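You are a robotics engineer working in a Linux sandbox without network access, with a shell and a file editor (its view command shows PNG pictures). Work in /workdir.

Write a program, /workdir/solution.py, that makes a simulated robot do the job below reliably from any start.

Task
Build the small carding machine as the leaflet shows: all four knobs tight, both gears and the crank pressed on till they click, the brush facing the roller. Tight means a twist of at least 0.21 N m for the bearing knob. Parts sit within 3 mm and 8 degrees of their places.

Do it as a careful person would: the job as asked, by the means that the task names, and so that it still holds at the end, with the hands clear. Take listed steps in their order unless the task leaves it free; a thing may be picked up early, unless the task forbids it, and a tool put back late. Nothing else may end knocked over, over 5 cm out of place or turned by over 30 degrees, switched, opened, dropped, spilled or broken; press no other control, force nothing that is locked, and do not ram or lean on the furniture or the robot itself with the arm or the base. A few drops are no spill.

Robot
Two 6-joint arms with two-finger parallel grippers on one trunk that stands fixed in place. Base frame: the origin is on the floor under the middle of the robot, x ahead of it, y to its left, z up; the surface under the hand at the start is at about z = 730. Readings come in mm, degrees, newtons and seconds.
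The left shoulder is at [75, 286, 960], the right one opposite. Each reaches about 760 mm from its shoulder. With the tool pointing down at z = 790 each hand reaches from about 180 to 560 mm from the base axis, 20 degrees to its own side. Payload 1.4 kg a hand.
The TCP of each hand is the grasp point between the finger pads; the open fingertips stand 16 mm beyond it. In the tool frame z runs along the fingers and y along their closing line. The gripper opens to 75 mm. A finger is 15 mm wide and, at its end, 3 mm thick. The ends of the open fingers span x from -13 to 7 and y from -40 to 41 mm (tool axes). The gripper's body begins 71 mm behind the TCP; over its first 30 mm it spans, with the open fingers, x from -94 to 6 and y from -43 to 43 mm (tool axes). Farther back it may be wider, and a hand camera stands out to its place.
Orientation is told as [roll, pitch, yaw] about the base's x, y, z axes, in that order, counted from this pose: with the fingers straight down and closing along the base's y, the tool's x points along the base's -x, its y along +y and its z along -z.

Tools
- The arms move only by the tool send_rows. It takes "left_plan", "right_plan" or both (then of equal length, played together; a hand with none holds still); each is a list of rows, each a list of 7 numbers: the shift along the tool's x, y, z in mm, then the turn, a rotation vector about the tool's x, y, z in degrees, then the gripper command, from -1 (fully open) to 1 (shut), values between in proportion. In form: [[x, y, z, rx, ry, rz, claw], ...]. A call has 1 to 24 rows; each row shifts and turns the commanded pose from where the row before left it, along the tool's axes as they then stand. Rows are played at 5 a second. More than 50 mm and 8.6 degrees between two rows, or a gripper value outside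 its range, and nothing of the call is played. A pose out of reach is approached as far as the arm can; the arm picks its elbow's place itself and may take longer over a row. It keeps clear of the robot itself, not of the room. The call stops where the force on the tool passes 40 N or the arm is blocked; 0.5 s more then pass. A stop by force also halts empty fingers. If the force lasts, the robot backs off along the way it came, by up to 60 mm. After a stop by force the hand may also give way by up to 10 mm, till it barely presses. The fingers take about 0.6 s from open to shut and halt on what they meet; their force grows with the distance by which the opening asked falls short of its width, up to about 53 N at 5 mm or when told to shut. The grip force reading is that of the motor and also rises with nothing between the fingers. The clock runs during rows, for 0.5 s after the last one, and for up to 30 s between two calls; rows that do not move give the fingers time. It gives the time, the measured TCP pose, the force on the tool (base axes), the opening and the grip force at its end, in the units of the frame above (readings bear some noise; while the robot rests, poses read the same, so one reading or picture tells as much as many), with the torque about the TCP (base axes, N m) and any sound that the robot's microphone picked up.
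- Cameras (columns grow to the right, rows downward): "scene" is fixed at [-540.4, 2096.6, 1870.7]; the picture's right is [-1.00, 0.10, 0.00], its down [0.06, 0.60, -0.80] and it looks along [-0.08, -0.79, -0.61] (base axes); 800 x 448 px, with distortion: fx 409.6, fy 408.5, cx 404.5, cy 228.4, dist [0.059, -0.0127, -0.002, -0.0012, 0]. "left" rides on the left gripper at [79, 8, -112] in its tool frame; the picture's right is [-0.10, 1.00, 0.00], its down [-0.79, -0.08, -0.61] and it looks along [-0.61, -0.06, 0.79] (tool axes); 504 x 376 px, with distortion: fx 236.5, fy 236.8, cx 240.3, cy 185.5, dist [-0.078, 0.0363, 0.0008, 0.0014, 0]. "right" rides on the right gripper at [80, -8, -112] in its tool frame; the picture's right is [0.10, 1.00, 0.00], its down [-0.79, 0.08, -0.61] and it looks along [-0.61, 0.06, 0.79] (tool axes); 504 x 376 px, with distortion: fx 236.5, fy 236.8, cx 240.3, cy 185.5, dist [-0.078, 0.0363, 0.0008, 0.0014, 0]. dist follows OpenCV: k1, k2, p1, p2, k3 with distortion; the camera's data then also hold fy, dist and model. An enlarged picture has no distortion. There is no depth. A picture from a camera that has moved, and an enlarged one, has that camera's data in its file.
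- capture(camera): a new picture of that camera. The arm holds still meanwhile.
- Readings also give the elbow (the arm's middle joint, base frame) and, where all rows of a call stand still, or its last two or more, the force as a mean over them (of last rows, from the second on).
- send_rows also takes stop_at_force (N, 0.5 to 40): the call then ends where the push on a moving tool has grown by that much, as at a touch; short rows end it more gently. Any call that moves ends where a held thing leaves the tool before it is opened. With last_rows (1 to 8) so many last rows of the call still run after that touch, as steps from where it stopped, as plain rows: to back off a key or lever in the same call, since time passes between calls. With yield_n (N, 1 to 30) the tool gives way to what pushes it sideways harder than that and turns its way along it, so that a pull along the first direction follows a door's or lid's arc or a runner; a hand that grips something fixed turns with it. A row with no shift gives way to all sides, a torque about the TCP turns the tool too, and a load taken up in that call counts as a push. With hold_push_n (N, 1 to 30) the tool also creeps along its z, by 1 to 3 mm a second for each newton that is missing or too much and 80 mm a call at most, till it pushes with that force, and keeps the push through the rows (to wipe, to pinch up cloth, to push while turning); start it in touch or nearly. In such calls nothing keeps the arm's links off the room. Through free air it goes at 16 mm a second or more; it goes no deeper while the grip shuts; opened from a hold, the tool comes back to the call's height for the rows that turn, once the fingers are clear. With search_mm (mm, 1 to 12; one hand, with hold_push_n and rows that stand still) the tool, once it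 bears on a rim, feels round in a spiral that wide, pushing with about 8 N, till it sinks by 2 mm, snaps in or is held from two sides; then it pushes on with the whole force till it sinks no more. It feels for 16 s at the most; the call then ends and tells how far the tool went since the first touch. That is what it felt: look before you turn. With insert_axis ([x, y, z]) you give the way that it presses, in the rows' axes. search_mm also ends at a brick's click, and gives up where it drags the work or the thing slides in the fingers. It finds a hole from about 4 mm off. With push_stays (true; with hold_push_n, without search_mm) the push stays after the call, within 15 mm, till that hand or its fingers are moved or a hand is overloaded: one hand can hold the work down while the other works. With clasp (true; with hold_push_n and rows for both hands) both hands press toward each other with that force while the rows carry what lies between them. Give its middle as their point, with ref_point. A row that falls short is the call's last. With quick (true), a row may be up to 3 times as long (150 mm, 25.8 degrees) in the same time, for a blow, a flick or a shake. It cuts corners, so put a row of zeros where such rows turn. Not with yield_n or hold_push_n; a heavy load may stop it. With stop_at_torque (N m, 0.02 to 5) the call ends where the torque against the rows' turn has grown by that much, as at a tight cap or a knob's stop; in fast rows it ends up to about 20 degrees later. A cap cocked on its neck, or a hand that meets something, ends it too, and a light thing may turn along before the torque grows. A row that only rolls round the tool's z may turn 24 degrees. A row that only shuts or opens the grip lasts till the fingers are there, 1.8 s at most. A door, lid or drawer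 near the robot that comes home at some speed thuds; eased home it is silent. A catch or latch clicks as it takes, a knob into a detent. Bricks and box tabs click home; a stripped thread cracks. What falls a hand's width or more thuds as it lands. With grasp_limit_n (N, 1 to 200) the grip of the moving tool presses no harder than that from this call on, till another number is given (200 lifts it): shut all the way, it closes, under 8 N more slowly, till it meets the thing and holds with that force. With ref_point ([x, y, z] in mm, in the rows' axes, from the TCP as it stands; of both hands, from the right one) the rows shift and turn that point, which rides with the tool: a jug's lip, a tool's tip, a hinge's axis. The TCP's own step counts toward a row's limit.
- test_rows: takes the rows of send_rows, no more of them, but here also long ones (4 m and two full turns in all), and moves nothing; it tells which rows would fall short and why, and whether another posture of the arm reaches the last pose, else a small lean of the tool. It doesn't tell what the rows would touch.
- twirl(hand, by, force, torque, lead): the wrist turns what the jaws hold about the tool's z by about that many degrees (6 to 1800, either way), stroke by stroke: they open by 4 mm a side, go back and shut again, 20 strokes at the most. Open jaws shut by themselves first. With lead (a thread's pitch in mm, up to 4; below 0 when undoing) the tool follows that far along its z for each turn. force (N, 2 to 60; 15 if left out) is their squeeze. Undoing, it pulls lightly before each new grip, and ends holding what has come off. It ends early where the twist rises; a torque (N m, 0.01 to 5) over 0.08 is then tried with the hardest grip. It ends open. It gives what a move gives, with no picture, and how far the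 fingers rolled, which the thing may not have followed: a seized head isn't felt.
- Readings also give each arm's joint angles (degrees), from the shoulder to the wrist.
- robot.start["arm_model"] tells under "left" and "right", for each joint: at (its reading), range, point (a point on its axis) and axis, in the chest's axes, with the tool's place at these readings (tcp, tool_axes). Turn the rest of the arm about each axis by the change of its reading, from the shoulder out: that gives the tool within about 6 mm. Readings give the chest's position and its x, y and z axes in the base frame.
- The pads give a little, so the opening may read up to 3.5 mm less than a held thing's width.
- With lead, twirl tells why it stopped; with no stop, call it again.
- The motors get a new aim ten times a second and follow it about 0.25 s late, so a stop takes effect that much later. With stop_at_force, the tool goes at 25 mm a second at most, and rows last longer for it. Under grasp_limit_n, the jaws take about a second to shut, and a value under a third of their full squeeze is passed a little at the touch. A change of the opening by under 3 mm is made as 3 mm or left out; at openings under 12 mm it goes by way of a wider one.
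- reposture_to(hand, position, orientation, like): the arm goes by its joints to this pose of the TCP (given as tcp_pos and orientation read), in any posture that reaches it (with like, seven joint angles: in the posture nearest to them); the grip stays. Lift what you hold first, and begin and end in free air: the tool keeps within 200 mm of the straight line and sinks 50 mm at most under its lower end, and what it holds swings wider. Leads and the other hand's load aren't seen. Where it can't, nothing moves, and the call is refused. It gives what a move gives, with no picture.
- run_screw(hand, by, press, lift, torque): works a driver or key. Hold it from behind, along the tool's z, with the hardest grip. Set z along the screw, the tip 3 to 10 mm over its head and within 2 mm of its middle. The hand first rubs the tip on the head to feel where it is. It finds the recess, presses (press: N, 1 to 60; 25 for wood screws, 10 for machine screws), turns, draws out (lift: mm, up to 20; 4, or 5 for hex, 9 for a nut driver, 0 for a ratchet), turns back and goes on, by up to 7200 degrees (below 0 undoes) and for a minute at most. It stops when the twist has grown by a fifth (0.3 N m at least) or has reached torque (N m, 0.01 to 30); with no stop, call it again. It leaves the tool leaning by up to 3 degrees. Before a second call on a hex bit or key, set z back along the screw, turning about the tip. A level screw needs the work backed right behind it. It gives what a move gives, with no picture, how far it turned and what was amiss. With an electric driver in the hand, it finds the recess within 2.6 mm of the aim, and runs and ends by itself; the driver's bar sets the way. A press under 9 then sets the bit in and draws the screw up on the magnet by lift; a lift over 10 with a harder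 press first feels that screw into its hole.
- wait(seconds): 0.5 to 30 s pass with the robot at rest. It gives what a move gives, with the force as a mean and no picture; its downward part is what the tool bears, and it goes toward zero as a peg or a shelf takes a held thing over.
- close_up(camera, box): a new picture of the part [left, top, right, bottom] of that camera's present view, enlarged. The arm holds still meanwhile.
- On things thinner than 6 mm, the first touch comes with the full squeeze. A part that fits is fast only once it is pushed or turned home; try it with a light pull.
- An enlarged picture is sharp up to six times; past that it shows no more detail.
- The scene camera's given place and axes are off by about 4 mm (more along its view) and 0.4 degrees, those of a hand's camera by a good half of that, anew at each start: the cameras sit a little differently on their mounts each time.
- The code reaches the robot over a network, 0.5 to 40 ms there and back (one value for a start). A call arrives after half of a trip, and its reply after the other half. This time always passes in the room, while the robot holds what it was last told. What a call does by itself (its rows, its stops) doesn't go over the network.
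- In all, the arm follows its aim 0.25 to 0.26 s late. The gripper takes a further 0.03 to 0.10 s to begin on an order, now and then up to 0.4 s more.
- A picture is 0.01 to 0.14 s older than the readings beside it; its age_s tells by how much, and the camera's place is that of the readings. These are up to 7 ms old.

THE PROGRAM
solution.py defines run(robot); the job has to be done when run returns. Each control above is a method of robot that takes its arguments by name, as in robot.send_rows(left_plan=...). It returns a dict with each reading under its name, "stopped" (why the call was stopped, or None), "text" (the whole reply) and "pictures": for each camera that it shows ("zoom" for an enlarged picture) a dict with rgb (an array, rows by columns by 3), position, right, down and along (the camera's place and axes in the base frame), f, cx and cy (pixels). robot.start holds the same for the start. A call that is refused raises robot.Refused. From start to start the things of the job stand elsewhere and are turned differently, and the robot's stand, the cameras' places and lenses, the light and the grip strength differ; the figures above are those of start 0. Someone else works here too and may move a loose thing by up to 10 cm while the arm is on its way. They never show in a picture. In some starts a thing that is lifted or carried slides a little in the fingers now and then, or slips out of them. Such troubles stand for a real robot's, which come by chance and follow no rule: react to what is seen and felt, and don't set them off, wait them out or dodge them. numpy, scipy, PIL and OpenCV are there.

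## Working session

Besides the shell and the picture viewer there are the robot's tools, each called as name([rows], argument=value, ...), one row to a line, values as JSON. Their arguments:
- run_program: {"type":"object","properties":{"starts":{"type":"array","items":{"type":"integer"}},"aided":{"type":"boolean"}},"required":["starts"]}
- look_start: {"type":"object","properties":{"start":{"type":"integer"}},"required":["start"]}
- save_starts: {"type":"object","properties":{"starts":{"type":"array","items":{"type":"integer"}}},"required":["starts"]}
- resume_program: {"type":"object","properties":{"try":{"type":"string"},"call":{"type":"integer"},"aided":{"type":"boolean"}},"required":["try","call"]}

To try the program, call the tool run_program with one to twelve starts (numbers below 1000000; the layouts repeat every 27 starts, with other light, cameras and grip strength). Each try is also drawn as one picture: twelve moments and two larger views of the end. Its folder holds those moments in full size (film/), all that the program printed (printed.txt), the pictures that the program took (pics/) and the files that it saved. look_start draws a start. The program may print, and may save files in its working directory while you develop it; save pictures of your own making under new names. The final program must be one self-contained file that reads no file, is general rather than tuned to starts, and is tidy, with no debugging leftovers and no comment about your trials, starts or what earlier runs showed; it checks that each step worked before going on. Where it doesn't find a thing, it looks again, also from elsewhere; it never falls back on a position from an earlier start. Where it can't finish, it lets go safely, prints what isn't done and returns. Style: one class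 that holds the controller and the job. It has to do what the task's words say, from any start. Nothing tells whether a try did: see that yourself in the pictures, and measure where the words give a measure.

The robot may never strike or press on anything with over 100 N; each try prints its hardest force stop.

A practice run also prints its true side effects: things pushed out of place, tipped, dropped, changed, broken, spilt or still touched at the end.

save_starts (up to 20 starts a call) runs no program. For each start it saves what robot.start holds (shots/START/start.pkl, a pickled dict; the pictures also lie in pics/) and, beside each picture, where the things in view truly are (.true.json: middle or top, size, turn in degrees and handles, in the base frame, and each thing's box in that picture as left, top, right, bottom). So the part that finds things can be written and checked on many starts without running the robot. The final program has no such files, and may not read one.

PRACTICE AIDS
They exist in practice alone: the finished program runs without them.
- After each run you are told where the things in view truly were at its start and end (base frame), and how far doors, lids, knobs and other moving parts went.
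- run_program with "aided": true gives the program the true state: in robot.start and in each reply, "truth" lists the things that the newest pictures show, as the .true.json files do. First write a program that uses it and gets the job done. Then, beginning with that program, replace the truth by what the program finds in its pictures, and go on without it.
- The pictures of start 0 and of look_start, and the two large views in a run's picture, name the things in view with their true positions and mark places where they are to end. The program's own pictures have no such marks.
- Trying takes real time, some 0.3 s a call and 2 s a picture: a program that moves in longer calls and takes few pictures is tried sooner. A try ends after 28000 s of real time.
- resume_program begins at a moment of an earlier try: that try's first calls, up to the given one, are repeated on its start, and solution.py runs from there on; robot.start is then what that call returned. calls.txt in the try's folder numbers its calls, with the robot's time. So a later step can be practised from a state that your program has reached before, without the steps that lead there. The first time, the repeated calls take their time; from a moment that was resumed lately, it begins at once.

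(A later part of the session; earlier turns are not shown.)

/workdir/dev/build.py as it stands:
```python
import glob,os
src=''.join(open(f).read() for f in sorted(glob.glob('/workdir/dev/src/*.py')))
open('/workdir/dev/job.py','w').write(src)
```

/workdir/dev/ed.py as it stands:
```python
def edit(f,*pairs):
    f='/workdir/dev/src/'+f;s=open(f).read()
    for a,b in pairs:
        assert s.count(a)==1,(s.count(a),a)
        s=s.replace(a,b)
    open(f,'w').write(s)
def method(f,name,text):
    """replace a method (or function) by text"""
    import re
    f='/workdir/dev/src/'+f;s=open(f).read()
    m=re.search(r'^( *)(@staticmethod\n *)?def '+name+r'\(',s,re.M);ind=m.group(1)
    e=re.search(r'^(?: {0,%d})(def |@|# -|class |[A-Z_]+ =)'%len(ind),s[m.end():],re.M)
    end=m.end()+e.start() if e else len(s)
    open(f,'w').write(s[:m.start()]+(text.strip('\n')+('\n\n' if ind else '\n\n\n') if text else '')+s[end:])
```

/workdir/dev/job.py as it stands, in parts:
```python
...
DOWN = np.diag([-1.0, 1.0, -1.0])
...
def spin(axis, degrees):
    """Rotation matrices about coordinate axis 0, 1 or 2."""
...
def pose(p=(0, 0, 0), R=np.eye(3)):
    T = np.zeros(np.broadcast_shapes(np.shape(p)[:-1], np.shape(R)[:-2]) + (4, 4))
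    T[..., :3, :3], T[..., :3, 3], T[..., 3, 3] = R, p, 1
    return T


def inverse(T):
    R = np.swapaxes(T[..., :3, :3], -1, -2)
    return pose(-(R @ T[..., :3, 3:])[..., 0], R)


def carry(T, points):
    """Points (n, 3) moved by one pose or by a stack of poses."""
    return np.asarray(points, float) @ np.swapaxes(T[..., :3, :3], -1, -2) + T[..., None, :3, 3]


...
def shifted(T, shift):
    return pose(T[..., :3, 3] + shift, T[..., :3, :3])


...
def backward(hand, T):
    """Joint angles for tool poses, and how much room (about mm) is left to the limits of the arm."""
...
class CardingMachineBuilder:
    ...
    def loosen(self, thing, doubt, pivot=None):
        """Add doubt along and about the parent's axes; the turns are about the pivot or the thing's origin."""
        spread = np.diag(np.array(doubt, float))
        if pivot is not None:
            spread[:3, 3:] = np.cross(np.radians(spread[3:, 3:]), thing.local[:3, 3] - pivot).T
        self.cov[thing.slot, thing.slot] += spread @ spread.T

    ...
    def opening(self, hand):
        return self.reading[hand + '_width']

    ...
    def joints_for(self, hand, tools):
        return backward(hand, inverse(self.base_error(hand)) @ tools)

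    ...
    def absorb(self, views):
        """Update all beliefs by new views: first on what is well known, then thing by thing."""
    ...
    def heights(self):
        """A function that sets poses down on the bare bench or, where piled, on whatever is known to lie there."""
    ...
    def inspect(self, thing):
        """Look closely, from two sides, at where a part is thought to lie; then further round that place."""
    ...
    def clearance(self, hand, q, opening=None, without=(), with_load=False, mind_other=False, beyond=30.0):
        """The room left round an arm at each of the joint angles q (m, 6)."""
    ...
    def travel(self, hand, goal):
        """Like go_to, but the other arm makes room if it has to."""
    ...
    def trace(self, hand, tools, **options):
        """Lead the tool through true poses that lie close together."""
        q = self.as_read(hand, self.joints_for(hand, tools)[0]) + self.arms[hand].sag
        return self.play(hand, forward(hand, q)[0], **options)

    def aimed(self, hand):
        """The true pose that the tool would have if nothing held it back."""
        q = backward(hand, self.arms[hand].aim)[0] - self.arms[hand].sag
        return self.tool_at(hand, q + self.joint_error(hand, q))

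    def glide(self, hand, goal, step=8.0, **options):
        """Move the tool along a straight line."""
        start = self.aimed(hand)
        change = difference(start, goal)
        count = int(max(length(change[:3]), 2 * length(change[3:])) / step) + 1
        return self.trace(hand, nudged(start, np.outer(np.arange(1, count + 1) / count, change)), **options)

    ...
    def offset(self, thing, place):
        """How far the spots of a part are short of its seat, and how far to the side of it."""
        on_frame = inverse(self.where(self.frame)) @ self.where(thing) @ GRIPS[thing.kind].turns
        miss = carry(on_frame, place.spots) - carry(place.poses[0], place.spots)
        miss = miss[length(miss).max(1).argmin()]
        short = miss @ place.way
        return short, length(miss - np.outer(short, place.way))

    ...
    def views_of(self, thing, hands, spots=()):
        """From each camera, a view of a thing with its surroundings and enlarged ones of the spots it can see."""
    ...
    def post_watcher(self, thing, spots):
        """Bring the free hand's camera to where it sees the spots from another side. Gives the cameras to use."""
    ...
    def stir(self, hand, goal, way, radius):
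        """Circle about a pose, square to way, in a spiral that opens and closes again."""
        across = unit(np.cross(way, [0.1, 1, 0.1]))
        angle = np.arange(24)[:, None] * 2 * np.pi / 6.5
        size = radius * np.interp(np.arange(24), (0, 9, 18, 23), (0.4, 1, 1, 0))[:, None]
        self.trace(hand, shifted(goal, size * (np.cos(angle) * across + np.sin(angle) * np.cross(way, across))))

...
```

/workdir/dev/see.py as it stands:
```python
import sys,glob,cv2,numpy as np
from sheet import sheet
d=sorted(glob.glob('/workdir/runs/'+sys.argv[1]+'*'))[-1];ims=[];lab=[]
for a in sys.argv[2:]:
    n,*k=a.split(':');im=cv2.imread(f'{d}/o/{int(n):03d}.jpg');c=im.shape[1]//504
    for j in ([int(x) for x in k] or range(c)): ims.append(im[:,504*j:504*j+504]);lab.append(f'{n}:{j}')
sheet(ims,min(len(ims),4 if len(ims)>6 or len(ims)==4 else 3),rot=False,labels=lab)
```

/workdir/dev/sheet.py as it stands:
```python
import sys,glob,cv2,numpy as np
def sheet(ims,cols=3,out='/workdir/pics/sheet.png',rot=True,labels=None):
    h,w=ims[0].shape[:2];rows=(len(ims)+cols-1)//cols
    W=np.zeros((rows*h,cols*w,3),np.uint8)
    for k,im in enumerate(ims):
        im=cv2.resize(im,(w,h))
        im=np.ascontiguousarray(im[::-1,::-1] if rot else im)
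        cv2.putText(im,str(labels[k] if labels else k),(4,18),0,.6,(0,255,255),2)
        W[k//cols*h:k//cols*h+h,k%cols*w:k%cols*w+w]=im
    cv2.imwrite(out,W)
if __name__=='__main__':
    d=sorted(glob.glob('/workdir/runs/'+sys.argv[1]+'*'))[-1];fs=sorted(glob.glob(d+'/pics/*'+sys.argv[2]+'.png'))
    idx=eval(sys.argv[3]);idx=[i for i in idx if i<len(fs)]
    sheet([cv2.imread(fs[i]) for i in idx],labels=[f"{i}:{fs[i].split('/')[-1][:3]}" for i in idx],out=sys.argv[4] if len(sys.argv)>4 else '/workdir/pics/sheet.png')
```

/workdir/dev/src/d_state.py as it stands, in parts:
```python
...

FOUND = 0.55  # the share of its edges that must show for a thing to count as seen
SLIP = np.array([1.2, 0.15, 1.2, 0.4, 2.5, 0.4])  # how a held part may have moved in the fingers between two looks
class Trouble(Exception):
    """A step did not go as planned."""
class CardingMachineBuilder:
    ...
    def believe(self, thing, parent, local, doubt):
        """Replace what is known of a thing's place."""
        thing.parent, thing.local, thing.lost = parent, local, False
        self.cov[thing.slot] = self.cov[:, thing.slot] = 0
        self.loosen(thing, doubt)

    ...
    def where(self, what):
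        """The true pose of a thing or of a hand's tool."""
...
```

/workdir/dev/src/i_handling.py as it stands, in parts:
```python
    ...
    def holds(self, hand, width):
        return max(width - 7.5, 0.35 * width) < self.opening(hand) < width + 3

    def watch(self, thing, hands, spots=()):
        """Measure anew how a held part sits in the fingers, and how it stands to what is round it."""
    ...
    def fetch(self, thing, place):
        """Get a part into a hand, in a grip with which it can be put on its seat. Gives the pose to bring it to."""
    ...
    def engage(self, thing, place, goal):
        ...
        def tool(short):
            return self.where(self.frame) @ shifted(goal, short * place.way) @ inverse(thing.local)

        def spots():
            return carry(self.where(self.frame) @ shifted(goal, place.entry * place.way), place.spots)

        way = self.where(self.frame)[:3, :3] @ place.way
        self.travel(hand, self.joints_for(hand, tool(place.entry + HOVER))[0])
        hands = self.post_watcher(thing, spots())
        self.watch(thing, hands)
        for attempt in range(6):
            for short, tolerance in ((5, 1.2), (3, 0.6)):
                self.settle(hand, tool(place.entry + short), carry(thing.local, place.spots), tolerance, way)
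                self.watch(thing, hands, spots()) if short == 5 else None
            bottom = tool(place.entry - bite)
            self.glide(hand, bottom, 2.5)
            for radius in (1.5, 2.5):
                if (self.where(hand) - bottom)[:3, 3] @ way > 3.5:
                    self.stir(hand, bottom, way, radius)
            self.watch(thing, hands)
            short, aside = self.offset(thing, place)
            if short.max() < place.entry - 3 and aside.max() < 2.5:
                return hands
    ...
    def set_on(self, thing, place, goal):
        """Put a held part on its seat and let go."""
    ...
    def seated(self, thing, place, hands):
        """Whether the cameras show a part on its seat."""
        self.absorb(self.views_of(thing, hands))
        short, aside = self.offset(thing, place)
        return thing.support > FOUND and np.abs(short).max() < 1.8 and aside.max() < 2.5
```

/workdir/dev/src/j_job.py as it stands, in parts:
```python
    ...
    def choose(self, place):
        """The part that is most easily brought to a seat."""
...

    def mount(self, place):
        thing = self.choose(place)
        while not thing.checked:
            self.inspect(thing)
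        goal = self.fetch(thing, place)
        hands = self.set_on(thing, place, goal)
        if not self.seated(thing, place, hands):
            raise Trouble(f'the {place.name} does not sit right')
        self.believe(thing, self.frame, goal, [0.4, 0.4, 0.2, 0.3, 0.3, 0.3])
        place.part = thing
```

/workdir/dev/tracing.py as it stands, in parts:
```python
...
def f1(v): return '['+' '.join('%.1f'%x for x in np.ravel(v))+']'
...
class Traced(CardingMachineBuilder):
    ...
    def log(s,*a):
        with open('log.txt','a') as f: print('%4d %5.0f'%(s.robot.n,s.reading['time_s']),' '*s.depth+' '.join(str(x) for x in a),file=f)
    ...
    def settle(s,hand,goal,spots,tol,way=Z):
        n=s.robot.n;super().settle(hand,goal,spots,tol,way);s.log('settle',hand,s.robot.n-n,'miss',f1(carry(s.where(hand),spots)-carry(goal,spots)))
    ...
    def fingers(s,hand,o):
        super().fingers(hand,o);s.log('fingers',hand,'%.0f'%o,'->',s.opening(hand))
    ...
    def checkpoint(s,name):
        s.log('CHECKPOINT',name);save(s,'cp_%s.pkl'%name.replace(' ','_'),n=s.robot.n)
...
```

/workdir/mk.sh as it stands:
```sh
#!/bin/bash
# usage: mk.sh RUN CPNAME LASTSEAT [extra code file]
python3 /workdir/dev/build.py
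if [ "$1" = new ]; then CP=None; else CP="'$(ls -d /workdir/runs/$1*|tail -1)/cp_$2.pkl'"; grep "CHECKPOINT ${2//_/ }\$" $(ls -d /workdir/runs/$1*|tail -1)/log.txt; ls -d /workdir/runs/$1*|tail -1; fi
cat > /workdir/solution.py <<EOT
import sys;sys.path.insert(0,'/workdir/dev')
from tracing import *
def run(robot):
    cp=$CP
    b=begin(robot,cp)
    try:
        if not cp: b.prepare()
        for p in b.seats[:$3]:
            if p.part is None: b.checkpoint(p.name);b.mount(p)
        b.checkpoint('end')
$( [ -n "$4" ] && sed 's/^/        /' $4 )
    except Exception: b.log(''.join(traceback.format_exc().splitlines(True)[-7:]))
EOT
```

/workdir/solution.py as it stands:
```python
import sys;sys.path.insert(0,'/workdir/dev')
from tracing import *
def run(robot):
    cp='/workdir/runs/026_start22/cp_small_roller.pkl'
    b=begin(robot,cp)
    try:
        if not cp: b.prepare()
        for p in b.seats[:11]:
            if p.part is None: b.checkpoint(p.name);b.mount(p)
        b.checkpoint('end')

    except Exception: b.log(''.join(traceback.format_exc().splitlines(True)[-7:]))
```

```bash
cd /workdir; grep -n "look#\|> \|offset\|stir" runs/027*/log.txt | sed -n 20,75p | cut -c1-200
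```

```text
30: 276   290  > seated small roller small roller
31: 278   290   look#53 lr cam [-0.1 0.1 -0.0] [-0.0 1.5 -0.4] | frame 0.79/102  | small roller 0.62/63 [-0.3 -0.6 -2.8 -0.0 0.7 -1.2]
32: 278   290   offset short [0.5 -0.3] entry 6 aside [1.5 1.1]
34: 278   290 > mount far cap
35: 278   290  > inspect cap
36: 281   295   look#54 r cam [0.4 0.6 0.2] | frame 0.00/0  | cap 0.94/239 [-0.4 -0.8 -0.2 0.2 -0.1 0.2]
37: 283   298   look#55 r cam [-0.3 0.9 -0.5] | frame 0.00/0  | cap 0.90/234 [0.0 -0.0 -0.0 0.2 0.0 -0.1]
40: 283   298  > grasp cap
41: 284   301   fingers right 28 -> 27.9
43: 287   305   look#56 r cam [-0.7 0.5 -0.3] | frame 0.91/45  | cap 0.97/195 [-0.4 0.2 0.4 0.6 0.1 -0.0]
45: 290   307   look#57 r cam [0.1 0.8 0.2] | frame 0.85/69  | cap 0.93/169 [-0.2 -0.2 0.1 -0.4 0.1 -0.0]
47: 292   309   fingers right 0 -> 17.1
48: 294   310  look#58 r cam [-0.3 -0.4 -0.2] | frame 0.84/62  | cap 0.95/105 [-0.1 0.1 -0.1 -0.0 0.1 -0.1]
50: 294   310  > hand_over cap
51: 297   319   > grasp cap
52: 298   320    fingers left 28 -> 27.9
54: 303   326    look#59 lr cam [0.2 0.3 0.7] [-0.0 -1.2 -1.1] | frame 0.82/100  | cap 0.98/202 [0.1 0.1 0.4 -0.1 -0.1 0.1]
56: 306   328    look#60 lr cam [-0.6 -0.6 0.5] [-0.1 -0.1 -0.3] | frame 0.76/77  | cap 0.96/127 [0.1 -0.1 -0.0 0.1 0.0 0.1]
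58: 308   331    fingers left 0 -> 17.2
59: 309   332    fingers right 28 -> 28.0
60: 311   333  look#61 l cam [-0.1 -0.0 -0.0] | frame 0.87/55  | cap 0.92/22 [-0.1 0.1 0.1 -0.1 -0.1 -0.1]
62: 311   333  > engage cap far cap
63: 316   340   look#62 lr cam [-0.7 -1.0 0.0] [0.2 1.0 0.1] | frame 0.58/189  | cap 0.94/131 [1.3 0.4 -1.9 -0.5 0.2 0.5]
65: 325   344   look#63 rlllr cam [0.0 -0.2 0.0] [-0.4 0.1 0.0] | frame 0.61/388  | cap 0.89/354 [-0.2 -0.6 -0.0 0.2 -0.1 0.3]
67: 331   355   stir 1.5 [-0.1 -0.5 6.0 -0.3 -0.5 -0.0] -> [-0.8 -0.5 0.6 -0.2 -0.2 -0.0]
68: 333   355   look#64 lr cam [0.1 0.4 0.2] [-0.0 0.0 -0.1] | frame 0.38/244  | cap 0.89/102 [0.3 0.4 0.1 -0.1 0.1 -0.2]
69: 333   355   offset short [23.3 22.7] entry 31 aside [0.3 0.6]
70: 335   363  stir 1.5 [-0.5 -0.8 6.7 -0.3 -0.4 0.2] -> [0.4 -0.1 2.8 -0.2 -0.7 -0.1]
71: 335   363  > release cap frame
72: 336   364   fingers left 28 -> 28.1
73: 337   366  > seated cap far cap
74: 339   366   look#65 lr cam [-0.8 -1.2 -0.5] [0.2 0.1 -0.0] | frame 0.52/301  | cap 0.70/169 [0.3 -0.3 -1.0 0.1 -1.7 -0.1]
75: 339   366   offset short [0.4 -0.2] entry 31 aside [0.6 1.4]
77: 339   366 > mount near cap
78: 339   366  > inspect cap
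79: 341   370   look#66 r cam [-0.2 0.9 0.3] | frame 0.00/0  | cap 0.96/231 [0.0 0.0 0.0 0.0 -0.0 -0.0]
80: 343   373   look#67 r cam [0.4 0.9 -0.3] | frame 0.94/10  | cap 0.94/218 [0.0 0.1 0.0 0.2 -0.0 0.0]
83: 343   373  > grasp cap
84: 344   376   fingers right 28 -> 28.0
86: 347   380   look#68 r cam [0.2 -1.2 0.4] | frame 0.89/54  | cap 1.00/101 [-0.1 -0.1 0.2 -0.2 0.1 0.1]
88: 352   384   look#69 r cam [0.2 0.2 0.3] | frame 0.98/47  | cap 0.92/133 [-0.4 -0.2 0.2 -0.3 0.0 -0.0]
90: 355   386   fingers right 0 -> 17.1
91: 357   387  look#70 r cam [-0.0 -0.0 -0.2] | frame 0.95/44  | cap 1.00/98 [0.0 0.1 -0.3 0.2 0.2 0.0]
93: 357   387  > engage cap near cap
```

```bash
cd /workdir; python3 dev/see.py 027 62 64 65
```

```text
(no output)
```

View /workdir/pics/sheet.png

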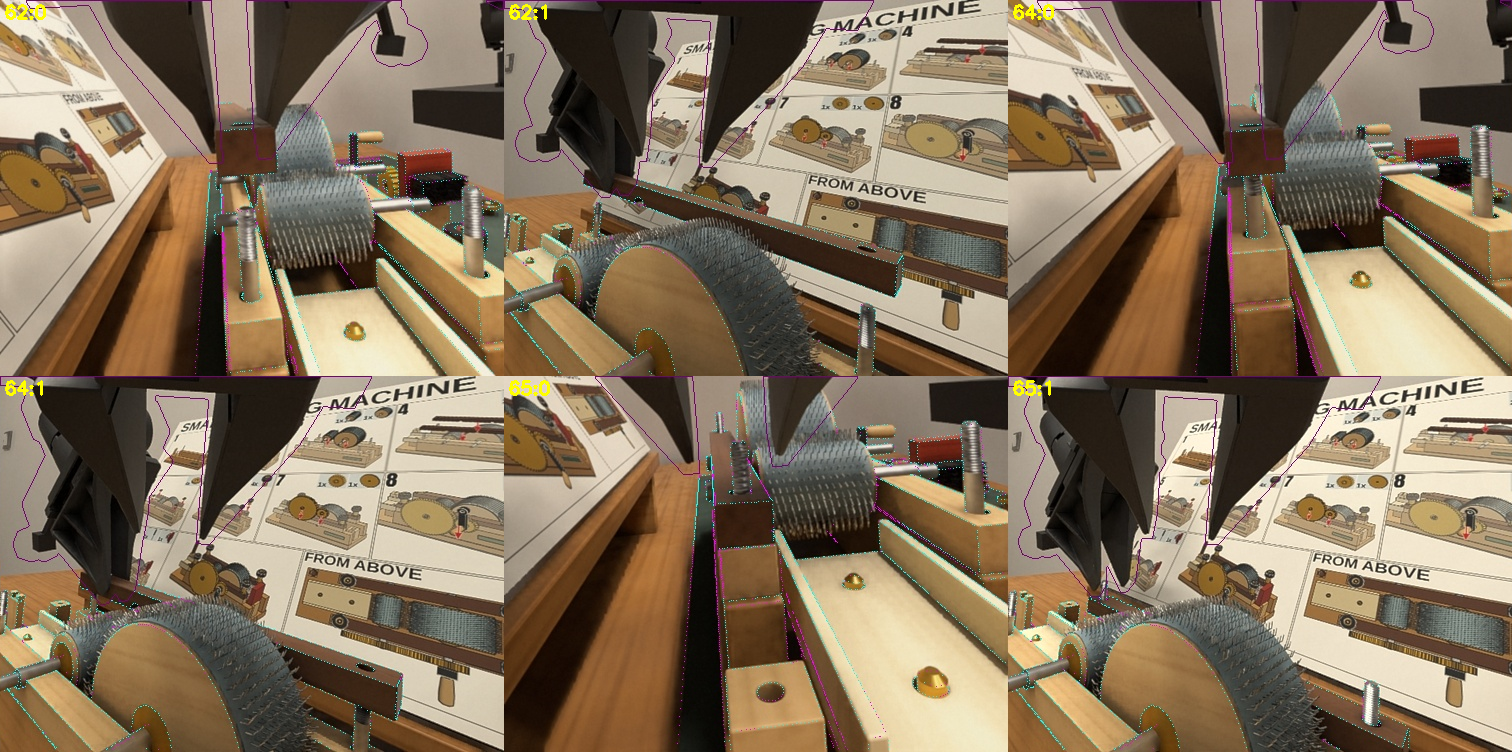

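```bash
cd /workdir/dev; cat > e1.py <<'EOF'
from ed import *
method('j_job.py','mount','''
    def mount(self, place):
        """Fill one seat of the leaflet, starting over after each trouble."""
        for _ in range(TRIES):
            try:
                return self.fit_part(place)
            except Trouble as trouble:
                print(f'{place.name}: {trouble}')
                self.recover()
        raise Trouble(f'the {place.name} could not be fitted')

    def fit_part(self, place):
        thing = next((arm.load for arm in self.arms.values() if arm.load), None) or self.choose(place)
        while not thing.checked:
            self.inspect(thing)
        goal = self.fetch(thing, place)
        hands = self.set_on(thing, place, goal)
        if not self.seated(thing, place, hands):
            thing.checked = False
            raise Trouble(f'the {place.name} does not sit right')
        self.believe(thing, self.frame, goal, [0.4, 0.4, 0.2, 0.3, 0.3, 0.3])
        place.part = thing

    def recover(self):
        """Write off a part that has left the fingers: it is taken to lie below where it was last held."""
        for hand, arm in self.arms.items():
            thing = arm.load
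            if thing and not self.holds(hand, arm.width):
                T, arm.load, thing.lost = self.where(thing), None, True
                below = self.heights()(thing.model, T[None], np.ones(1, int))[0]
                self.believe(thing, self.bench, inverse(self.where(self.bench)) @ below, np.ones(6))
                thing.checked = False
                self.fingers(hand, arm.width + SPARE)
''')
edit('d_state.py',("FOUND = 0.55","TRIES = 6  # how often a seat is tried before the job is given up\nFOUND = 0.55"))
edit('i_handling.py',('''            for short, tolerance in ((5, 1.2), (3, 0.6)):
                self.settle(hand, tool(place.entry + short), carry(thing.local, place.spots), tolerance, way)
                self.watch(thing, hands, spots()) if short == 5 else None
''','''            self.settle(hand, tool(place.entry + 5), carry(thing.local, place.spots), 1.2, way)
            self.watch(thing, hands, spots())
            self.settle(hand, tool(place.entry + 3), carry(thing.local, place.spots), 0.7, way)
'''))
EOF
python3 e1.py; cd ..; sed -i 's/for n in .mount inspect/for n in '"'"'mount put_down inspect/' dev/tracing.py; ./mk.sh 027 near_cap 11
```

```text
 339   366 CHECKPOINT near cap
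/workdir/runs/027_start22
```

resume_program(try="027_start22", call=339)

```text
start 22: the program ran to its end; ended at 636 s after 229 calls; force stops 0; side effects: none; picture: runs/028_start22/film.png
truly, at the start (base frame, mm): feed chute middle [314.0, 145.0, 749.0], turned -2.0 degrees; bearing block middle [395.0, 378.0, 747.0], turned 0.0 degrees; bearing cap middle [395.0, -338.0, 746.0], turned 0.0 degrees; brass washer middle [260.0, -70.0, 749.0], turned -90.0 degrees; brass washer middle [260.0, -120.0, 749.0], turned -90.0 degrees; bearing block middle [374.0, 474.0, 744.0], turned 171.0 degrees; bearing cap middle [395.0, -386.0, 746.0], turned 0.0 degrees; brass washer middle [260.0, -170.0, 749.0], turned -90.0 degrees; brass washer middle [260.0, -220.0, 749.0], turned -90.0 degrees; large carding roller middle [467.0, 277.0, 798.0], turned -90.0 degrees; small carding roller middle [474.0, -243.0, 768.0], turned -90.0 degrees; packer brush middle [335.0, -93.0, 777.0], turned -90.0 degrees; batt pick middle [335.0, 25.0, 793.0], turned -90.0 degrees; bearing knob middle [264.0, 246.0, 755.0], turned -121.0 degrees; bearing knob middle [353.0, -23.0, 755.0], turned 92.0 degrees; bearing knob middle [210.0, -129.0, 746.0], turned 163.0 degrees
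truly, at the end (base frame, mm): feed chute middle [485.0, 127.0, 797.0], turned 90.0 degrees; bearing block middle [444.0, 6.0, 813.0], turned -90.0 degrees; bearing cap middle [445.0, 6.0, 828.0], turned 90.0 degrees; brass washer middle [526.0, 113.0, 837.0], turned -90.0 degrees; brass washer middle [445.0, 113.0, 837.0], turned -109.0 degrees; bearing block middle [526.0, 5.0, 813.0], turned 90.0 degrees; bearing cap middle [526.0, 5.0, 828.0], turned 90.0 degrees; brass washer middle [525.0, -102.0, 837.0], turned -111.0 degrees; brass washer middle [445.0, -103.0, 837.0], turned 148.0 degrees; large carding roller middle [473.0, -35.0, 821.0], turned -91.0 degrees; small carding roller middle [480.0, 45.0, 821.0], turned -91.0 degrees; packer brush middle [335.0, -94.0, 777.0], turned -90.0 degrees; batt pick middle [335.0, 25.0, 793.0], turned -90.0 degrees; bearing knob middle [353.0, -23.0, 755.0], turned 92.0 degrees; bearing knob middle [210.0, -129.0, 746.0], turned 163.0 degrees; bearing knob middle [214.0, 175.0, 746.0], turned -102.0 degrees
near right washer: the near right washer does not sit right
```

```bash
cd /workdir; cat > dev/lg.sh <<'EOF'
#!/bin/bash
d=$(ls -d /workdir/runs/$1*|tail -1); grep -v "settle\|fingers\|CHECKPOINT" $d/log.txt | sed -E 's/ cam (\[[^]]*\] ?)+//; s/  +\|/ |/g' | cut -c1-${2:-170}
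EOF
chmod +x dev/lg.sh; dev/lg.sh 028 | tail -120
```

```text
 339   366 > mount near cap
 339   366  > inspect cap
 341   369   look#66 r| frame 0.00/0 | cap 0.99/225 [0.0 0.0 0.0 0.0 -0.0 0.0]
 343   372   look#67 r| frame 0.92/11 | cap 0.94/223 [0.0 0.1 0.0 0.2 -0.0 0.0]
 343   372   find cap True 0.97 [544.9 -388.3 743.6] up [-0.0 -0.0 1.0]
 343   372  plan cap 7.9 right at[-0.0 -72.5 13.0] z[-0.0 -0.5 -0.9]
 343   372  > grasp cap
 347   379   look#68 r| frame 0.86/61 | cap 1.00/115 [-0.1 -0.1 0.2 -0.3 0.1 0.1]
 353   384   look#69 r| frame 0.97/46 | cap 0.92/134 [-0.4 -0.4 0.2 -0.3 0.1 -0.0]
 357   387  look#70 r| frame 0.98/45 | cap 1.00/89 [0.1 0.1 -0.1 0.2 0.1 0.0]
 357   387  plan cap 2.2 right at[0.0 -72.0 11.9] z[0.0 -0.5 -0.9]
 357   387  > engage cap near cap
 365   402   look#71 lr| frame 0.86/252 | cap 0.91/240 [2.0 0.0 5.0 0.1 -3.7 -0.1]
 373   405   look#72 rlllr| frame 0.78/455 | cap 0.92/620 [-0.5 -0.2 0.3 -0.1 -0.1 -0.2]
 381   411   look#73 lr| frame 0.77/280 | cap 0.81/237 [0.5 0.1 -0.3 0.3 0.1 0.1]
 381   411   offset short [24.2 24.5] entry 31 aside [0.6 0.7]
 383   419  stir 1.5 [-0.1 0.9 7.3 0.2 -0.7 0.1] -> [-0.4 -0.6 2.0 0.1 -0.5 0.0]
 383   419  > release cap frame
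 385   422  > seated cap near cap
 387   422   look#74 lr| frame 0.79/297 | cap 0.90/277 [-0.1 0.1 0.3 -0.0 -0.7 -0.0]
 387   422   offset short [0.1 0.2] entry 31 aside [0.5 0.5]
 387   422 > mount far left washer
 387   422  plan washer 3.2 left at[-1.0 5.4 11.5] z[0.1 -0.5 -0.9]
 387   422  > grasp washer
 392   434   look#75 l| frame 0.00/0 | washer 0.82/70 [-0.1 -0.1 0.0 -0.6 0.5 -0.0]
 395   436   look#76 l| frame 0.00/0 | washer 0.86/77 [0.0 0.1 0.1 -0.4 0.2 0.0]
 401   441  look#77 l| frame 0.00/0 | washer 0.90/44 [-0.7 0.1 -0.5 0.8 0.1 -0.5]
 401   441  plan washer 1.5 left at[-1.2 5.4 11.2] z[0.1 -0.5 -0.9]
 401   441  > engage washer far left washer
 407   450   look#78 lr| frame 0.78/108 | washer 0.97/47 [0.3 -0.1 -0.4 0.3 0.6 -0.2]
 411   452   look#79 lr| frame 0.76/118 | washer 0.96/51 [0.2 -0.0 -0.2 0.1 0.2 -0.1]
 416   462   stir 1.5 [-0.1 -0.7 5.5 -0.3 -0.2 0.0] -> [-0.5 -1.1 0.3 -0.3 0.2 0.1]
 418   462   look#80 lr| frame 0.64/117 | washer 0.86/43 [0.2 -0.0 -0.3 0.2 0.1 -0.1]
 418   462   offset short [8.2] entry 17 aside [0.5]
 419   464  > release washer frame
 421   466  > seated washer far left washer
 423   466   look#81 lr| frame 0.66/156 | washer 0.96/106 [0.8 0.6 -0.2 0.8 1.0 -0.0]
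 423   466   offset short [0.1] entry 17 aside [0.6]
 423   466 > mount far right washer
 423   466  plan washer 3.3 right at[1.0 -5.4 11.5] z[-0.1 0.5 -0.9]
 423   466  > grasp washer
 427   476   look#82 r| frame 0.00/0 | washer 0.95/64 [-0.1 0.3 0.0 0.7 -0.0 -0.0]
 429   477   look#83 r| frame 0.00/0 | washer 0.98/75 [-0.0 0.2 -0.0 0.2 -0.1 -0.0]
 433   481  look#84 r| frame 0.00/0 | washer 1.00/41 [-0.2 0.1 -0.0 -0.7 -0.3 0.4]
 433   481  plan washer 1.3 right at[0.9 -5.2 12.0] z[-0.1 0.5 -0.9]
 433   481  > engage washer far right washer
 440   490   look#85 lr| frame 0.73/107 | washer 0.99/55 [0.9 0.0 -1.4 -0.5 0.5 0.3]
 444   492   look#86 lr| frame 0.73/132 | washer 0.98/58 [-0.2 0.0 0.3 -0.4 -0.2 0.3]
 449   502   stir 1.5 [2.5 1.0 9.0 -0.1 -0.6 0.2] -> [4.3 1.4 8.9 0.3 -1.3 -0.0]
 450   507   stir 2.5 [4.3 1.4 8.9 0.3 -1.3 -0.0] -> [5.1 1.9 8.9 0.3 -1.5 -0.0]
 452   507   look#87 lr| frame 0.75/120 | washer 0.99/54 [0.0 0.0 -0.1 -0.2 0.2 0.1]
 452   507   offset short [17.2] entry 17 aside [5.8]
 459   512   look#88 lr| frame 0.73/146 | washer 0.99/60 [-0.1 0.0 0.2 0.1 0.3 -0.1]
 462   520   stir 1.5 [0.4 -0.1 5.2 -0.2 -0.4 0.2] -> [-0.1 0.2 2.3 -0.2 -0.2 0.2]
 464   520   look#89 lr| frame 0.66/175 | washer 0.94/52 [0.2 -0.0 -0.4 -0.2 -0.4 0.1]
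 464   520   offset short [10.4] entry 17 aside [0.1]
 466   527  stir 1.5 [-0.0 1.4 6.4 0.0 -0.4 0.2] -> [0.5 0.1 2.9 -0.0 -0.1 0.0]
 466   527  > release washer frame
 468   530  > seated washer far right washer
 470   530   look#90 lr| frame 0.74/235 | washer 0.87/100 [-0.3 0.1 -0.7 0.8 1.6 -0.0]
 470   530   offset short [0.2] entry 17 aside [0.3]
 470   530 > mount near left washer
 470   530  plan washer 2.5 left at[-1.0 1.7 12.8] z[0.1 -0.2 -1.0]
 470   530  > grasp washer
 474   537   look#91 l| frame 0.00/0 | washer 0.85/56 [-0.0 -0.2 -0.0 -0.0 -0.2 -0.0]
 477   539   look#92 l| frame 0.00/0 | washer 0.83/60 [0.2 -0.1 -0.2 0.2 -0.1 0.0]
 481   542  look#93 l| frame 0.00/0 | washer 0.87/41 [-0.9 -0.0 -0.2 -0.2 -0.8 0.0]
 481   542  plan washer 1.1 left at[-1.4 2.5 11.7] z[0.1 -0.1 -1.0]
 481   542  > engage washer near left washer
 488   551   look#94 lr| frame 0.85/173 | washer 0.87/75 [0.9 0.1 -1.1 -1.3 1.5 0.2]
 491   553   look#95 lr| frame 0.84/177 | washer 0.88/74 [-0.1 0.0 0.1 -0.5 1.1 0.1]
 496   557   look#96 lr| frame 0.79/168 | washer 0.94/68 [0.1 0.0 -0.2 -0.3 -0.1 0.1]
 496   557   offset short [10.8] entry 17 aside [0.1]
 497   559  > release washer frame
 499   561  > seated washer near left washer
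 501   561   look#97 lr| frame 0.80/207 | washer 0.91/100 [-0.5 -0.3 -1.6 0.5 -0.3 -0.0]
 501   561   offset short [0.3] entry 17 aside [0.2]
 501   561 > mount near right washer
 501   561  plan washer 2.3 right at[0.0 -0.0 13.0] z[-0.0 0.0 -1.0]
 501   561  > grasp washer
 505   567   look#98 r| frame 0.00/0 | washer 0.86/54 [0.1 0.1 -0.0 -0.2 0.1 -0.1]
 508   569   look#99 r| frame 0.00/0 | washer 0.81/55 [-0.1 0.2 0.0 -0.4 -0.0 0.0]
 512   572  look#100 r| frame 0.00/0 | washer 0.90/36 [-0.0 0.2 -0.1 0.3 0.5 0.0]
 512   572  plan washer 1.5 right at[0.3 -0.0 12.0] z[0.0 0.0 -1.0]
 512   572  > engage washer near right washer
 519   585   look#101 lr| frame 0.80/325 | washer 0.94/79 [0.4 -0.1 -0.7 -0.1 -1.0 -0.0]
 523   587   look#102 lr| frame 0.78/356 | washer 0.92/69 [0.0 -0.0 -0.2 0.1 -2.0 0.0]
 527   590   look#103 lr| frame 0.79/341 | washer 0.96/60 [-0.0 0.0 0.4 0.1 1.9 0.0]
 527   590   offset short [9.4] entry 17 aside [0.5]
 529   597  stir 1.5 [-0.1 0.5 6.4 1.1 -0.0 0.2] -> [0.3 1.4 6.7 0.9 -0.3 0.1]
 529   597  > release washer frame
 531   600  > seated washer near right washer
 533   600   look#104 lr| frame 0.80/461 | washer 0.65/100 [-0.1 0.4 -0.3 1.7 1.1 -0.0]
 533   600   offset short [4.4] entry 17 aside [2.0]
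 533   600  > recover
 533   600  > inspect washer
 536   603   look#105 r| frame 0.87/280 | washer 0.69/68 [-0.0 -0.4 -0.3 -0.5 0.3 -0.2]
 538   606   look#106 r| frame 0.92/294 | washer 0.33/55 [0.0 -0.1 -0.2 0.3 -0.1 0.0]
 538   606   find washer True 0.94 [595.5 -152.9 837.2] up [0.0 -0.0 1.0]
 538   606  plan washer 2.2 right at[-5.5 0.0 11.5] z[0.5 0.0 -0.9]
 538   606  > grasp washer
 542   614   look#107 r| frame 0.77/312 | washer 0.95/61 [0.0 -0.0 -0.3 -2.1 0.4 0.4]
 544   616   look#108 r| frame 0.68/284 | washer 0.93/62 [0.0 0.2 -0.1 -0.4 -0.4 0.0]
 548   620  look#109 r| frame 0.75/181 | washer 0.98/50 [0.0 0.1 -0.2 0.1 0.5 -0.1]
 548   620  plan washer 1.1 right at[-5.1 -0.2 12.5] z[0.5 0.0 -0.9]
 548   620  > engage washer near right washer
 554   625   look#110 lr| frame 0.87/321 | washer 0.97/50 [0.1 -0.0 -0.1 0.1 0.0 -0.1]
 558   627   look#111 lr| frame 0.85/362 | washer 0.99/50 [0.0 -0.0 0.0 0.1 -0.0 -0.1]
 563   631   look#112 lr| frame 0.83/435 | washer 0.96/42 [0.1 -0.0 -0.2 0.1 0.1 -0.0]
 563   631   offset short [8.5] entry 17 aside [0.7]
 564   633  > release washer frame
 566   636  > seated washer near right washer
 568   636   look#113 lr| frame 0.82/545 | washer 0.94/106 [0.2 -0.3 -1.8 -0.2 0.1 0.0]
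 568   636   offset short [0.0] entry 17 aside [0.5]
```

```bash
cd /workdir/dev; cat > t7.py <<'EOF'
from dbg import *
for hand in ['left']:
  for x in (445,495,525,575,595,625,645,675,725):
    for y in (60,110,160,260,-50):
        out=[]
        for tilt in (0,10,20,30,45,60,75,90):
            best=0
            # stroke about vertical axis: tool tilted toward bearing
            for roll in (0,180):
                b=np.arange(-180,180,5.)
                R=spin(2,b)@spin(1,-tilt)@DOWN@spin(2,roll)
                T=pose([x,y,739+127+6],R)@pose(-10*Z)
                q,room=backward(hand,T)
                ok=room>3
                run=m=0
                for o in np.r_[ok,ok]:
                    run=run+1 if o else 0;m=max(m,run)
                best=max(best,min(m,72)*5)
            out.append(best)
        print(x,y,out)
EOF
python3 t7.py
```

```text
445 60 [95, 225, 215, 195, 180, 170, 110, 0]
445 110 [235, 225, 215, 205, 185, 165, 105, 0]
445 160 [235, 225, 215, 205, 185, 165, 105, 0]
445 260 [235, 225, 215, 205, 185, 165, 100, 0]
445 -50 [0, 15, 140, 150, 160, 155, 110, 20]
495 60 [20, 160, 170, 170, 165, 160, 110, 10]
495 110 [50, 225, 195, 185, 170, 165, 110, 5]
495 160 [85, 225, 210, 190, 180, 170, 110, 0]
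495 260 [235, 225, 215, 205, 185, 165, 105, 0]
495 -50 [0, 0, 5, 105, 135, 145, 115, 100]
525 60 [0, 15, 130, 150, 160, 155, 110, 25]
525 110 [15, 120, 160, 170, 160, 160, 110, 15]
525 160 [35, 210, 180, 180, 170, 160, 110, 5]
525 260 [65, 225, 205, 185, 175, 165, 105, 0]
525 -50 [0, 0, 0, 70, 120, 130, 115, 100]
575 60 [0, 0, 0, 95, 125, 135, 115, 105]
575 110 [0, 0, 35, 120, 145, 145, 115, 45]
575 160 [0, 5, 105, 140, 155, 155, 115, 25]
575 260 [0, 15, 145, 155, 155, 155, 115, 20]
575 -50 [0, 0, 0, 0, 85, 115, 115, 105]
595 60 [0, 0, 0, 55, 115, 130, 115, 105]
595 110 [0, 0, 0, 95, 125, 140, 115, 105]
595 160 [0, 0, 10, 115, 135, 145, 115, 100]
595 260 [0, 5, 95, 135, 150, 155, 115, 30]
595 -50 [0, 0, 0, 0, 65, 105, 120, 105]
625 60 [0, 0, 0, 0, 90, 120, 120, 100]
625 110 [0, 0, 0, 20, 110, 130, 115, 105]
625 160 [0, 0, 0, 65, 120, 135, 115, 100]
625 260 [0, 0, 0, 95, 130, 140, 115, 100]
625 -50 [0, 0, 0, 0, 10, 90, 110, 105]
645 60 [0, 0, 0, 0, 70, 110, 120, 105]
645 110 [0, 0, 0, 0, 90, 120, 120, 100]
645 160 [0, 0, 0, 0, 105, 125, 115, 105]
645 260 [0, 0, 0, 55, 115, 130, 115, 105]
645 -50 [0, 0, 0, 0, 0, 75, 105, 105]
675 60 [0, 0, 0, 0, 30, 90, 115, 105]
675 110 [0, 0, 0, 0, 60, 100, 120, 105]
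675 160 [0, 0, 0, 0, 80, 110, 120, 105]
675 260 [0, 0, 0, 0, 90, 120, 115, 105]
675 -50 [0, 0, 0, 0, 0, 45, 85, 95]
725 60 [0, 0, 0, 0, 0, 45, 85, 95]
725 110 [0, 0, 0, 0, 0, 65, 95, 105]
725 160 [0, 0, 0, 0, 0, 80, 105, 110]
725 260 [0, 0, 0, 0, 0, 90, 110, 105]
725 -50 [0, 0, 0, 0, 0, 0, 40, 60]
```

```bash
cd /workdir; cat > dev/x1.py <<'EOF'
place=b.seats[13]
thing=b.choose(place);b.focus=thing
while not thing.checked: b.inspect(thing)
goal=b.fetch(thing,place);hand=thing.parent
def tool(short): return b.where(b.frame)@shifted(goal,short*Z)@inverse(thing.local)
spots=carry(b.where(b.frame)@shifted(goal,13*Z),place.spots)
b.travel(hand,b.joints_for(hand,tool(25))[0])
hands=b.post_watcher(thing,spots);b.watch(thing,hands)
b.settle(hand,tool(18),carry(thing.local,place.spots),1.2);b.watch(thing,hands,spots)
b.settle(hand,tool(16),carry(thing.local,place.spots),.7)
b.checkpoint('hover')
def tell(x): b.log(x,'F',f1(b.reading[hand+'_ft_force']),'M',b.reading[hand+'_moment'],'w',b.opening(hand),b.reading.get('sound'));b.offset(thing,place)
tell('hover')
b.glide(hand,tool(4),2.5);tell('down')
b.stir(hand,tool(4),Z,1.5);b.watch(thing,hands);tell('stirred')
T=tool(4);axis=pose(spots[0])
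ang=np.arange(-180,181,5.)
tools=axis@pose(R=spin(2,ang))@inverse(axis)@T
q,room=b.joints_for(hand,tools);gap=b.clearance(hand,q,38,[thing],mind_other=True)
b.log('ok',ang[(room>3)&(gap>2)])
b.log('z',f1(T[:3,2]))
b.checkpoint('touch')
EOF
./mk.sh 028 end 11 dev/x1.py
```

```text
 568   636 CHECKPOINT end
/workdir/runs/028_start22
```

resume_program(try="028_start22", call=568)

```text
start 22: the program ran to its end; ended at 675 s after 33 calls; force stops 0; side effects: sampler knob0 is still touched; picture: runs/029_start22/film.png
truly, at the start (base frame, mm): feed chute middle [314.0, 145.0, 749.0], turned -2.0 degrees; bearing block middle [395.0, 378.0, 747.0], turned 0.0 degrees; bearing cap middle [395.0, -338.0, 746.0], turned 0.0 degrees; brass washer middle [260.0, -70.0, 749.0], turned -90.0 degrees; brass washer middle [260.0, -120.0, 749.0], turned -90.0 degrees; bearing block middle [374.0, 474.0, 744.0], turned 171.0 degrees; bearing cap middle [395.0, -386.0, 746.0], turned 0.0 degrees; brass washer middle [260.0, -170.0, 749.0], turned -90.0 degrees; brass washer middle [260.0, -220.0, 749.0], turned -90.0 degrees; large carding roller middle [467.0, 277.0, 798.0], turned -90.0 degrees; small carding roller middle [474.0, -243.0, 768.0], turned -90.0 degrees; packer brush middle [335.0, -93.0, 777.0], turned -90.0 degrees; batt pick middle [335.0, 25.0, 793.0], turned -90.0 degrees; bearing knob middle [264.0, 246.0, 755.0], turned -121.0 degrees; bearing knob middle [353.0, -23.0, 755.0], turned 92.0 degrees; bearing knob middle [210.0, -129.0, 746.0], turned 163.0 degrees
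truly, at the end (base frame, mm): feed chute middle [485.0, 127.0, 797.0], turned 90.0 degrees; bearing block middle [444.0, 6.0, 813.0], turned -90.0 degrees; bearing cap middle [445.0, 6.0, 828.0], turned 90.0 degrees; brass washer middle [525.0, 113.0, 837.0], turned -90.0 degrees; brass washer middle [445.0, 113.0, 837.0], turned -121.0 degrees; bearing block middle [526.0, 5.0, 813.0], turned 90.0 degrees; bearing cap middle [526.0, 5.0, 828.0], turned 90.0 degrees; large carding roller middle [473.0, -36.0, 821.0], turned -91.0 degrees; small carding roller middle [480.0, 45.0, 821.0], turned -91.0 degrees; packer brush middle [335.0, -94.0, 777.0], turned -90.0 degrees; batt pick middle [335.0, 25.0, 793.0], turned -90.0 degrees; bearing knob middle [446.0, 115.0, 868.0], turned -60.0 degrees; bearing knob middle [353.0, -23.0, 755.0], turned 92.0 degrees; bearing knob middle [210.0, -129.0, 746.0], turned 163.0 degrees; bearing knob middle [214.0, 175.0, 746.0], turned -102.0 degrees; large yellow gear middle [325.0, 273.0, 798.0], turned -90.0 degrees
```

```bash
cd /workdir; dev/lg.sh 029 250; grep CHECK runs/029*/log.txt
```

```text
 568   636 > inspect knob
 570   640  look#114 l| frame 0.00/0 | knob 0.82/97 [0.0 -0.0 0.0 0.1 -0.0 0.7]
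 572   642  look#115 l| frame 0.00/0 | knob 0.74/88 [0.0 0.0 0.0 0.0 -0.1 -0.6]
 572   642  find knob True 0.78 [414.0 195.4 756.0] up [-0.0 -0.0 1.0]
 572   642 plan knob 1.2 left at[-2.4 1.4 34.5] z[0.3 -0.2 -0.9]
 572   642 > grasp knob
 577   649  look#116 l| frame 0.00/0 | knob 0.83/75 [-0.1 0.1 0.1 0.1 0.1 -0.1]
 580   652  look#117 l| frame 0.00/0 | knob 0.82/79 [-0.0 -0.0 -0.1 -0.2 -0.1 -0.1]
 584   655 look#118 l| frame 0.00/0 | knob 0.84/71 [0.7 -0.3 -0.6 0.4 0.4 -0.1]
 584   655 plan knob 0.6 left at[-1.9 1.1 35.4] z[0.3 -0.2 -0.9]
 591   664 look#119 lr| frame 0.83/413 | knob 0.91/86 [-0.3 -0.1 0.3 0.2 -0.4 -0.1]
 595   666 look#120 lr| frame 0.80/423 | knob 0.91/89 [-0.0 -0.1 0.1 0.2 -0.0 -0.1]
 597   668 hover F [1.1 0.0 -0.6] M [-0.02, 0.01, 0.0] w 26.0 None
 597   668 offset short [15.8] entry 13 aside [0.3]
 598   670 down F [1.2 -0.8 6.1] M [0.01, 0.08, -0.03] w 26.0 None
 598   670 offset short [12.7] entry 13 aside [0.9]
 599   675 stir 1.5 [0.6 0.5 8.7 0.2 0.0 0.2] -> [0.7 0.3 8.7 -0.0 -0.3 0.2]
 601   675 look#121 lr| frame 0.83/424 | knob 0.92/85 [0.2 -0.1 -0.2 0.3 0.1 -0.1]
 601   675 stirred F [-0.4 0.3 3.6] M [0.0, 0.06, -0.01] w 26.0 None
 601   675 offset short [12.9] entry 13 aside [2.0]
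 601   675 ok [-100.  -95.  -90.  -85.  -80.  -75.  -70.  -65.  -60.  -55.  -50.  -45.  -40.  -35.  -30.  -25.  -20.  -15.  -10.   -5.    0.    5.   10.   15.   20.   25.   30.   35.
   40.   45.   50.   55.   60.   65.   70.]
 601   675 z [0.3 -0.2 -0.9]
 568   636 CHECKPOINT end
 597   668 CHECKPOINT hover
 601   675 CHECKPOINT touch
```

```bash
cd /workdir; cat > dev/x1.py <<'EOF'
place=b.seats[13];goal=place.poses[0]
hand='left';thing=b.arms[hand].load;hands=list(SIDE);b.focus=thing
def tool(short,a=0): return b.where(b.frame)@shifted(goal,short*Z)@pose(R=spin(2,a))@inverse(thing.local)
spots=carry(b.where(b.frame)@shifted(goal,13*Z),place.spots)
def tell(x):
    s,a=b.offset(thing,place);b.log(x,'F',f1(b.reading[hand+'_ft_force']),'M',b.reading[hand+'_moment'],'w',b.opening(hand),b.reading.get('sound'),f1(s),f1(a))
b.trace(hand,np.array([tool(18,a) for a in np.linspace(0,60,10)]))
b.settle(hand,tool(16,60),carry(thing.local,place.spots),1.);b.watch(thing,hands,spots)
b.settle(hand,tool(15,60),carry(thing.local,place.spots),.6);tell('hover')
b.glide(hand,tool(5,60),2.5);tell('down')
for k in range(4):
    b.trace(hand,np.array([tool(5,a) for a in np.linspace(60-40*k,20-40*k,7)]));tell('turn')
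b.watch(thing,hands);tell('seen')
b.glide(hand,tool(21,-100),2.5);tell('pull')
b.glide(hand,tool(11,-100),2.5);tell('back')
b.checkpoint('one')
EOF
sed -i 's/if sys._getframe(1).f_code.co_name!=.way_out.:/if sys._getframe(1).f_code.co_name not in ("way_out","tell"):/' dev/tracing.py
./mk.sh 029 hover 11 dev/x1.py
```

```text
 597   668 CHECKPOINT hover
/workdir/runs/029_start22
```

resume_program(try="029_start22", call=597)

```text
start 22: the program ran to its end; ended at 690 s after 19 calls; force stops 0; side effects: sampler knob0 is still touched; picture: runs/030_start22/film.png
truly, at the start (base frame, mm): feed chute middle [314.0, 145.0, 749.0], turned -2.0 degrees; bearing block middle [395.0, 378.0, 747.0], turned 0.0 degrees; bearing cap middle [395.0, -338.0, 746.0], turned 0.0 degrees; brass washer middle [260.0, -70.0, 749.0], turned -90.0 degrees; brass washer middle [260.0, -120.0, 749.0], turned -90.0 degrees; bearing block middle [374.0, 474.0, 744.0], turned 171.0 degrees; bearing cap middle [395.0, -386.0, 746.0], turned 0.0 degrees; brass washer middle [260.0, -170.0, 749.0], turned -90.0 degrees; brass washer middle [260.0, -220.0, 749.0], turned -90.0 degrees; large carding roller middle [467.0, 277.0, 798.0], turned -90.0 degrees; small carding roller middle [474.0, -243.0, 768.0], turned -90.0 degrees; packer brush middle [335.0, -93.0, 777.0], turned -90.0 degrees; batt pick middle [335.0, 25.0, 793.0], turned -90.0 degrees; bearing knob middle [264.0, 246.0, 755.0], turned -121.0 degrees; bearing knob middle [353.0, -23.0, 755.0], turned 92.0 degrees; bearing knob middle [210.0, -129.0, 746.0], turned 163.0 degrees
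truly, at the end (base frame, mm): feed chute middle [485.0, 127.0, 797.0], turned 90.0 degrees; bearing block middle [444.0, 6.0, 813.0], turned -90.0 degrees; bearing cap middle [445.0, 6.0, 828.0], turned 90.0 degrees; brass washer middle [525.0, 113.0, 837.0], turned -90.0 degrees; brass washer middle [445.0, 113.0, 837.0], turned -121.0 degrees; bearing block middle [526.0, 5.0, 813.0], turned 90.0 degrees; bearing cap middle [526.0, 5.0, 828.0], turned 90.0 degrees; brass washer middle [445.0, -103.0, 837.0], turned 147.0 degrees; large carding roller middle [473.0, -36.0, 821.0], turned -91.0 degrees; small carding roller middle [480.0, 45.0, 821.0], turned -91.0 degrees; packer brush middle [335.0, -94.0, 777.0], turned -90.0 degrees; batt pick middle [335.0, 25.0, 793.0], turned -90.0 degrees; bearing knob middle [445.0, 113.0, 861.0], turned -154.0 degrees; bearing knob middle [353.0, -23.0, 755.0], turned 92.0 degrees; bearing knob middle [210.0, -129.0, 746.0], turned 163.0 degrees; bearing knob middle [214.0, 175.0, 746.0], turned -102.0 degrees
```

```bash
cd /workdir; dev/lg.sh 030 250; grep CHECK runs/030*/log.txt
```

```text
 605   674 look#121 lr| frame 0.83/267 | knob 0.96/92 [0.0 0.2 -0.1 -0.2 -0.1 0.1]
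 607   677 hover F [-1.1 0.0 -0.4] M [0.01, 0.0, 0.02] w 26.0 None [15.5] [0.4]
 608   678 down F [0.1 0.4 0.3] M [0.0, 0.0, -0.01] w 26.0 None [9.6] [0.5]
 609   680 turn F [2.2 -0.7 0.5] M [-0.17, -0.02, 0.05] w 25.8 None [5.8] [0.2]
 610   682 turn F [5.0 -0.9 0.5] M [-0.08, 0.17, 0.07] w 25.3 None [6.0] [0.3]
 611   684 turn F [-1.5 0.8 -2.1] M [-0.05, 0.01, 0.06] w 25.3 None [5.6] [0.8]
 612   686 turn F [-1.8 0.7 -2.7] M [0.06, 0.02, 0.04] w 25.2 None [5.5] [0.4]
 614   686 look#122 lr| frame 0.72/240 | knob 0.87/82 [-0.3 0.0 0.4 -0.1 0.4 0.0]
 614   686 seen F [-1.8 0.7 -2.7] M [0.06, 0.02, 0.04] w 25.2 None [5.4] [0.3]
 615   689 pull F [-3.3 0.9 -8.8] M [-0.15, -0.47, 0.03] w 25.2 None [6.2] [0.5]
 616   690 back F [1.6 -0.3 -1.4] M [0.05, 0.02, -0.05] w 25.2 None [5.7] [1.1]
 597   668 CHECKPOINT end
 616   690 CHECKPOINT one
```

```bash
cd /workdir; cat > dev/x1.py <<'EOF'
place=b.seats[13];goal=place.poses[0]
hand='left';thing=b.arms[hand].load;hands=list(SIDE);b.focus=thing
local=thing.local.copy()
def tool(short,a=0): return b.where(b.frame)@shifted(goal,short*Z)@pose(R=spin(2,a))@inverse(local)
def tell(x):
    d=inverse(b.where(b.frame)@goal)@b.where(hand)@local
    b.log(x,'F',f1(b.reading[hand+'_ft_force']),'M',b.reading[hand+'_moment'],'w',b.opening(hand),b.reading.get('sound'),f1(d[:3,3]),'ang %.1f'%np.degrees(np.arctan2(d[1,0],d[0,0])))
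b.believe(thing,b.frame,inverse(b.where(b.frame))@b.where(thing),[.3,.3,.5,.5,.5,.5]);b.arms[hand].load=None
s=5.5
for k in range(18):
    b.fingers(hand,42)
    if k%3==0:
        b.loosen(thing,[0,0,1,0,0,0]);b.absorb(b.views_of(thing,hands));s=thing.local[2,3]-100;b.log('short %.2f'%s)
    a0=np.degrees(np.arctan2(*(inverse(b.where(b.frame)@goal)@b.aimed(hand)@local)[[1,0],0]))
    b.trace(hand,np.array([tool(s,a) for a in np.linspace(a0,60,22)[1:]]));tell('back')
    b.fingers(hand,0);tell('shut')
    if s<1.2: b.checkpoint('low%d'%k)
    ok=b.trace(hand,np.array([tool(s-1,a) for a in np.linspace(60,-100,22)[1:]]),stop_at_torque=0.15);tell('turn')
    s-=.44
    if not ok: break
b.checkpoint('stop')
EOF
./mk.sh 030 one 11 dev/x1.py
```

```text
 616   690 CHECKPOINT one
/workdir/runs/030_start22
```

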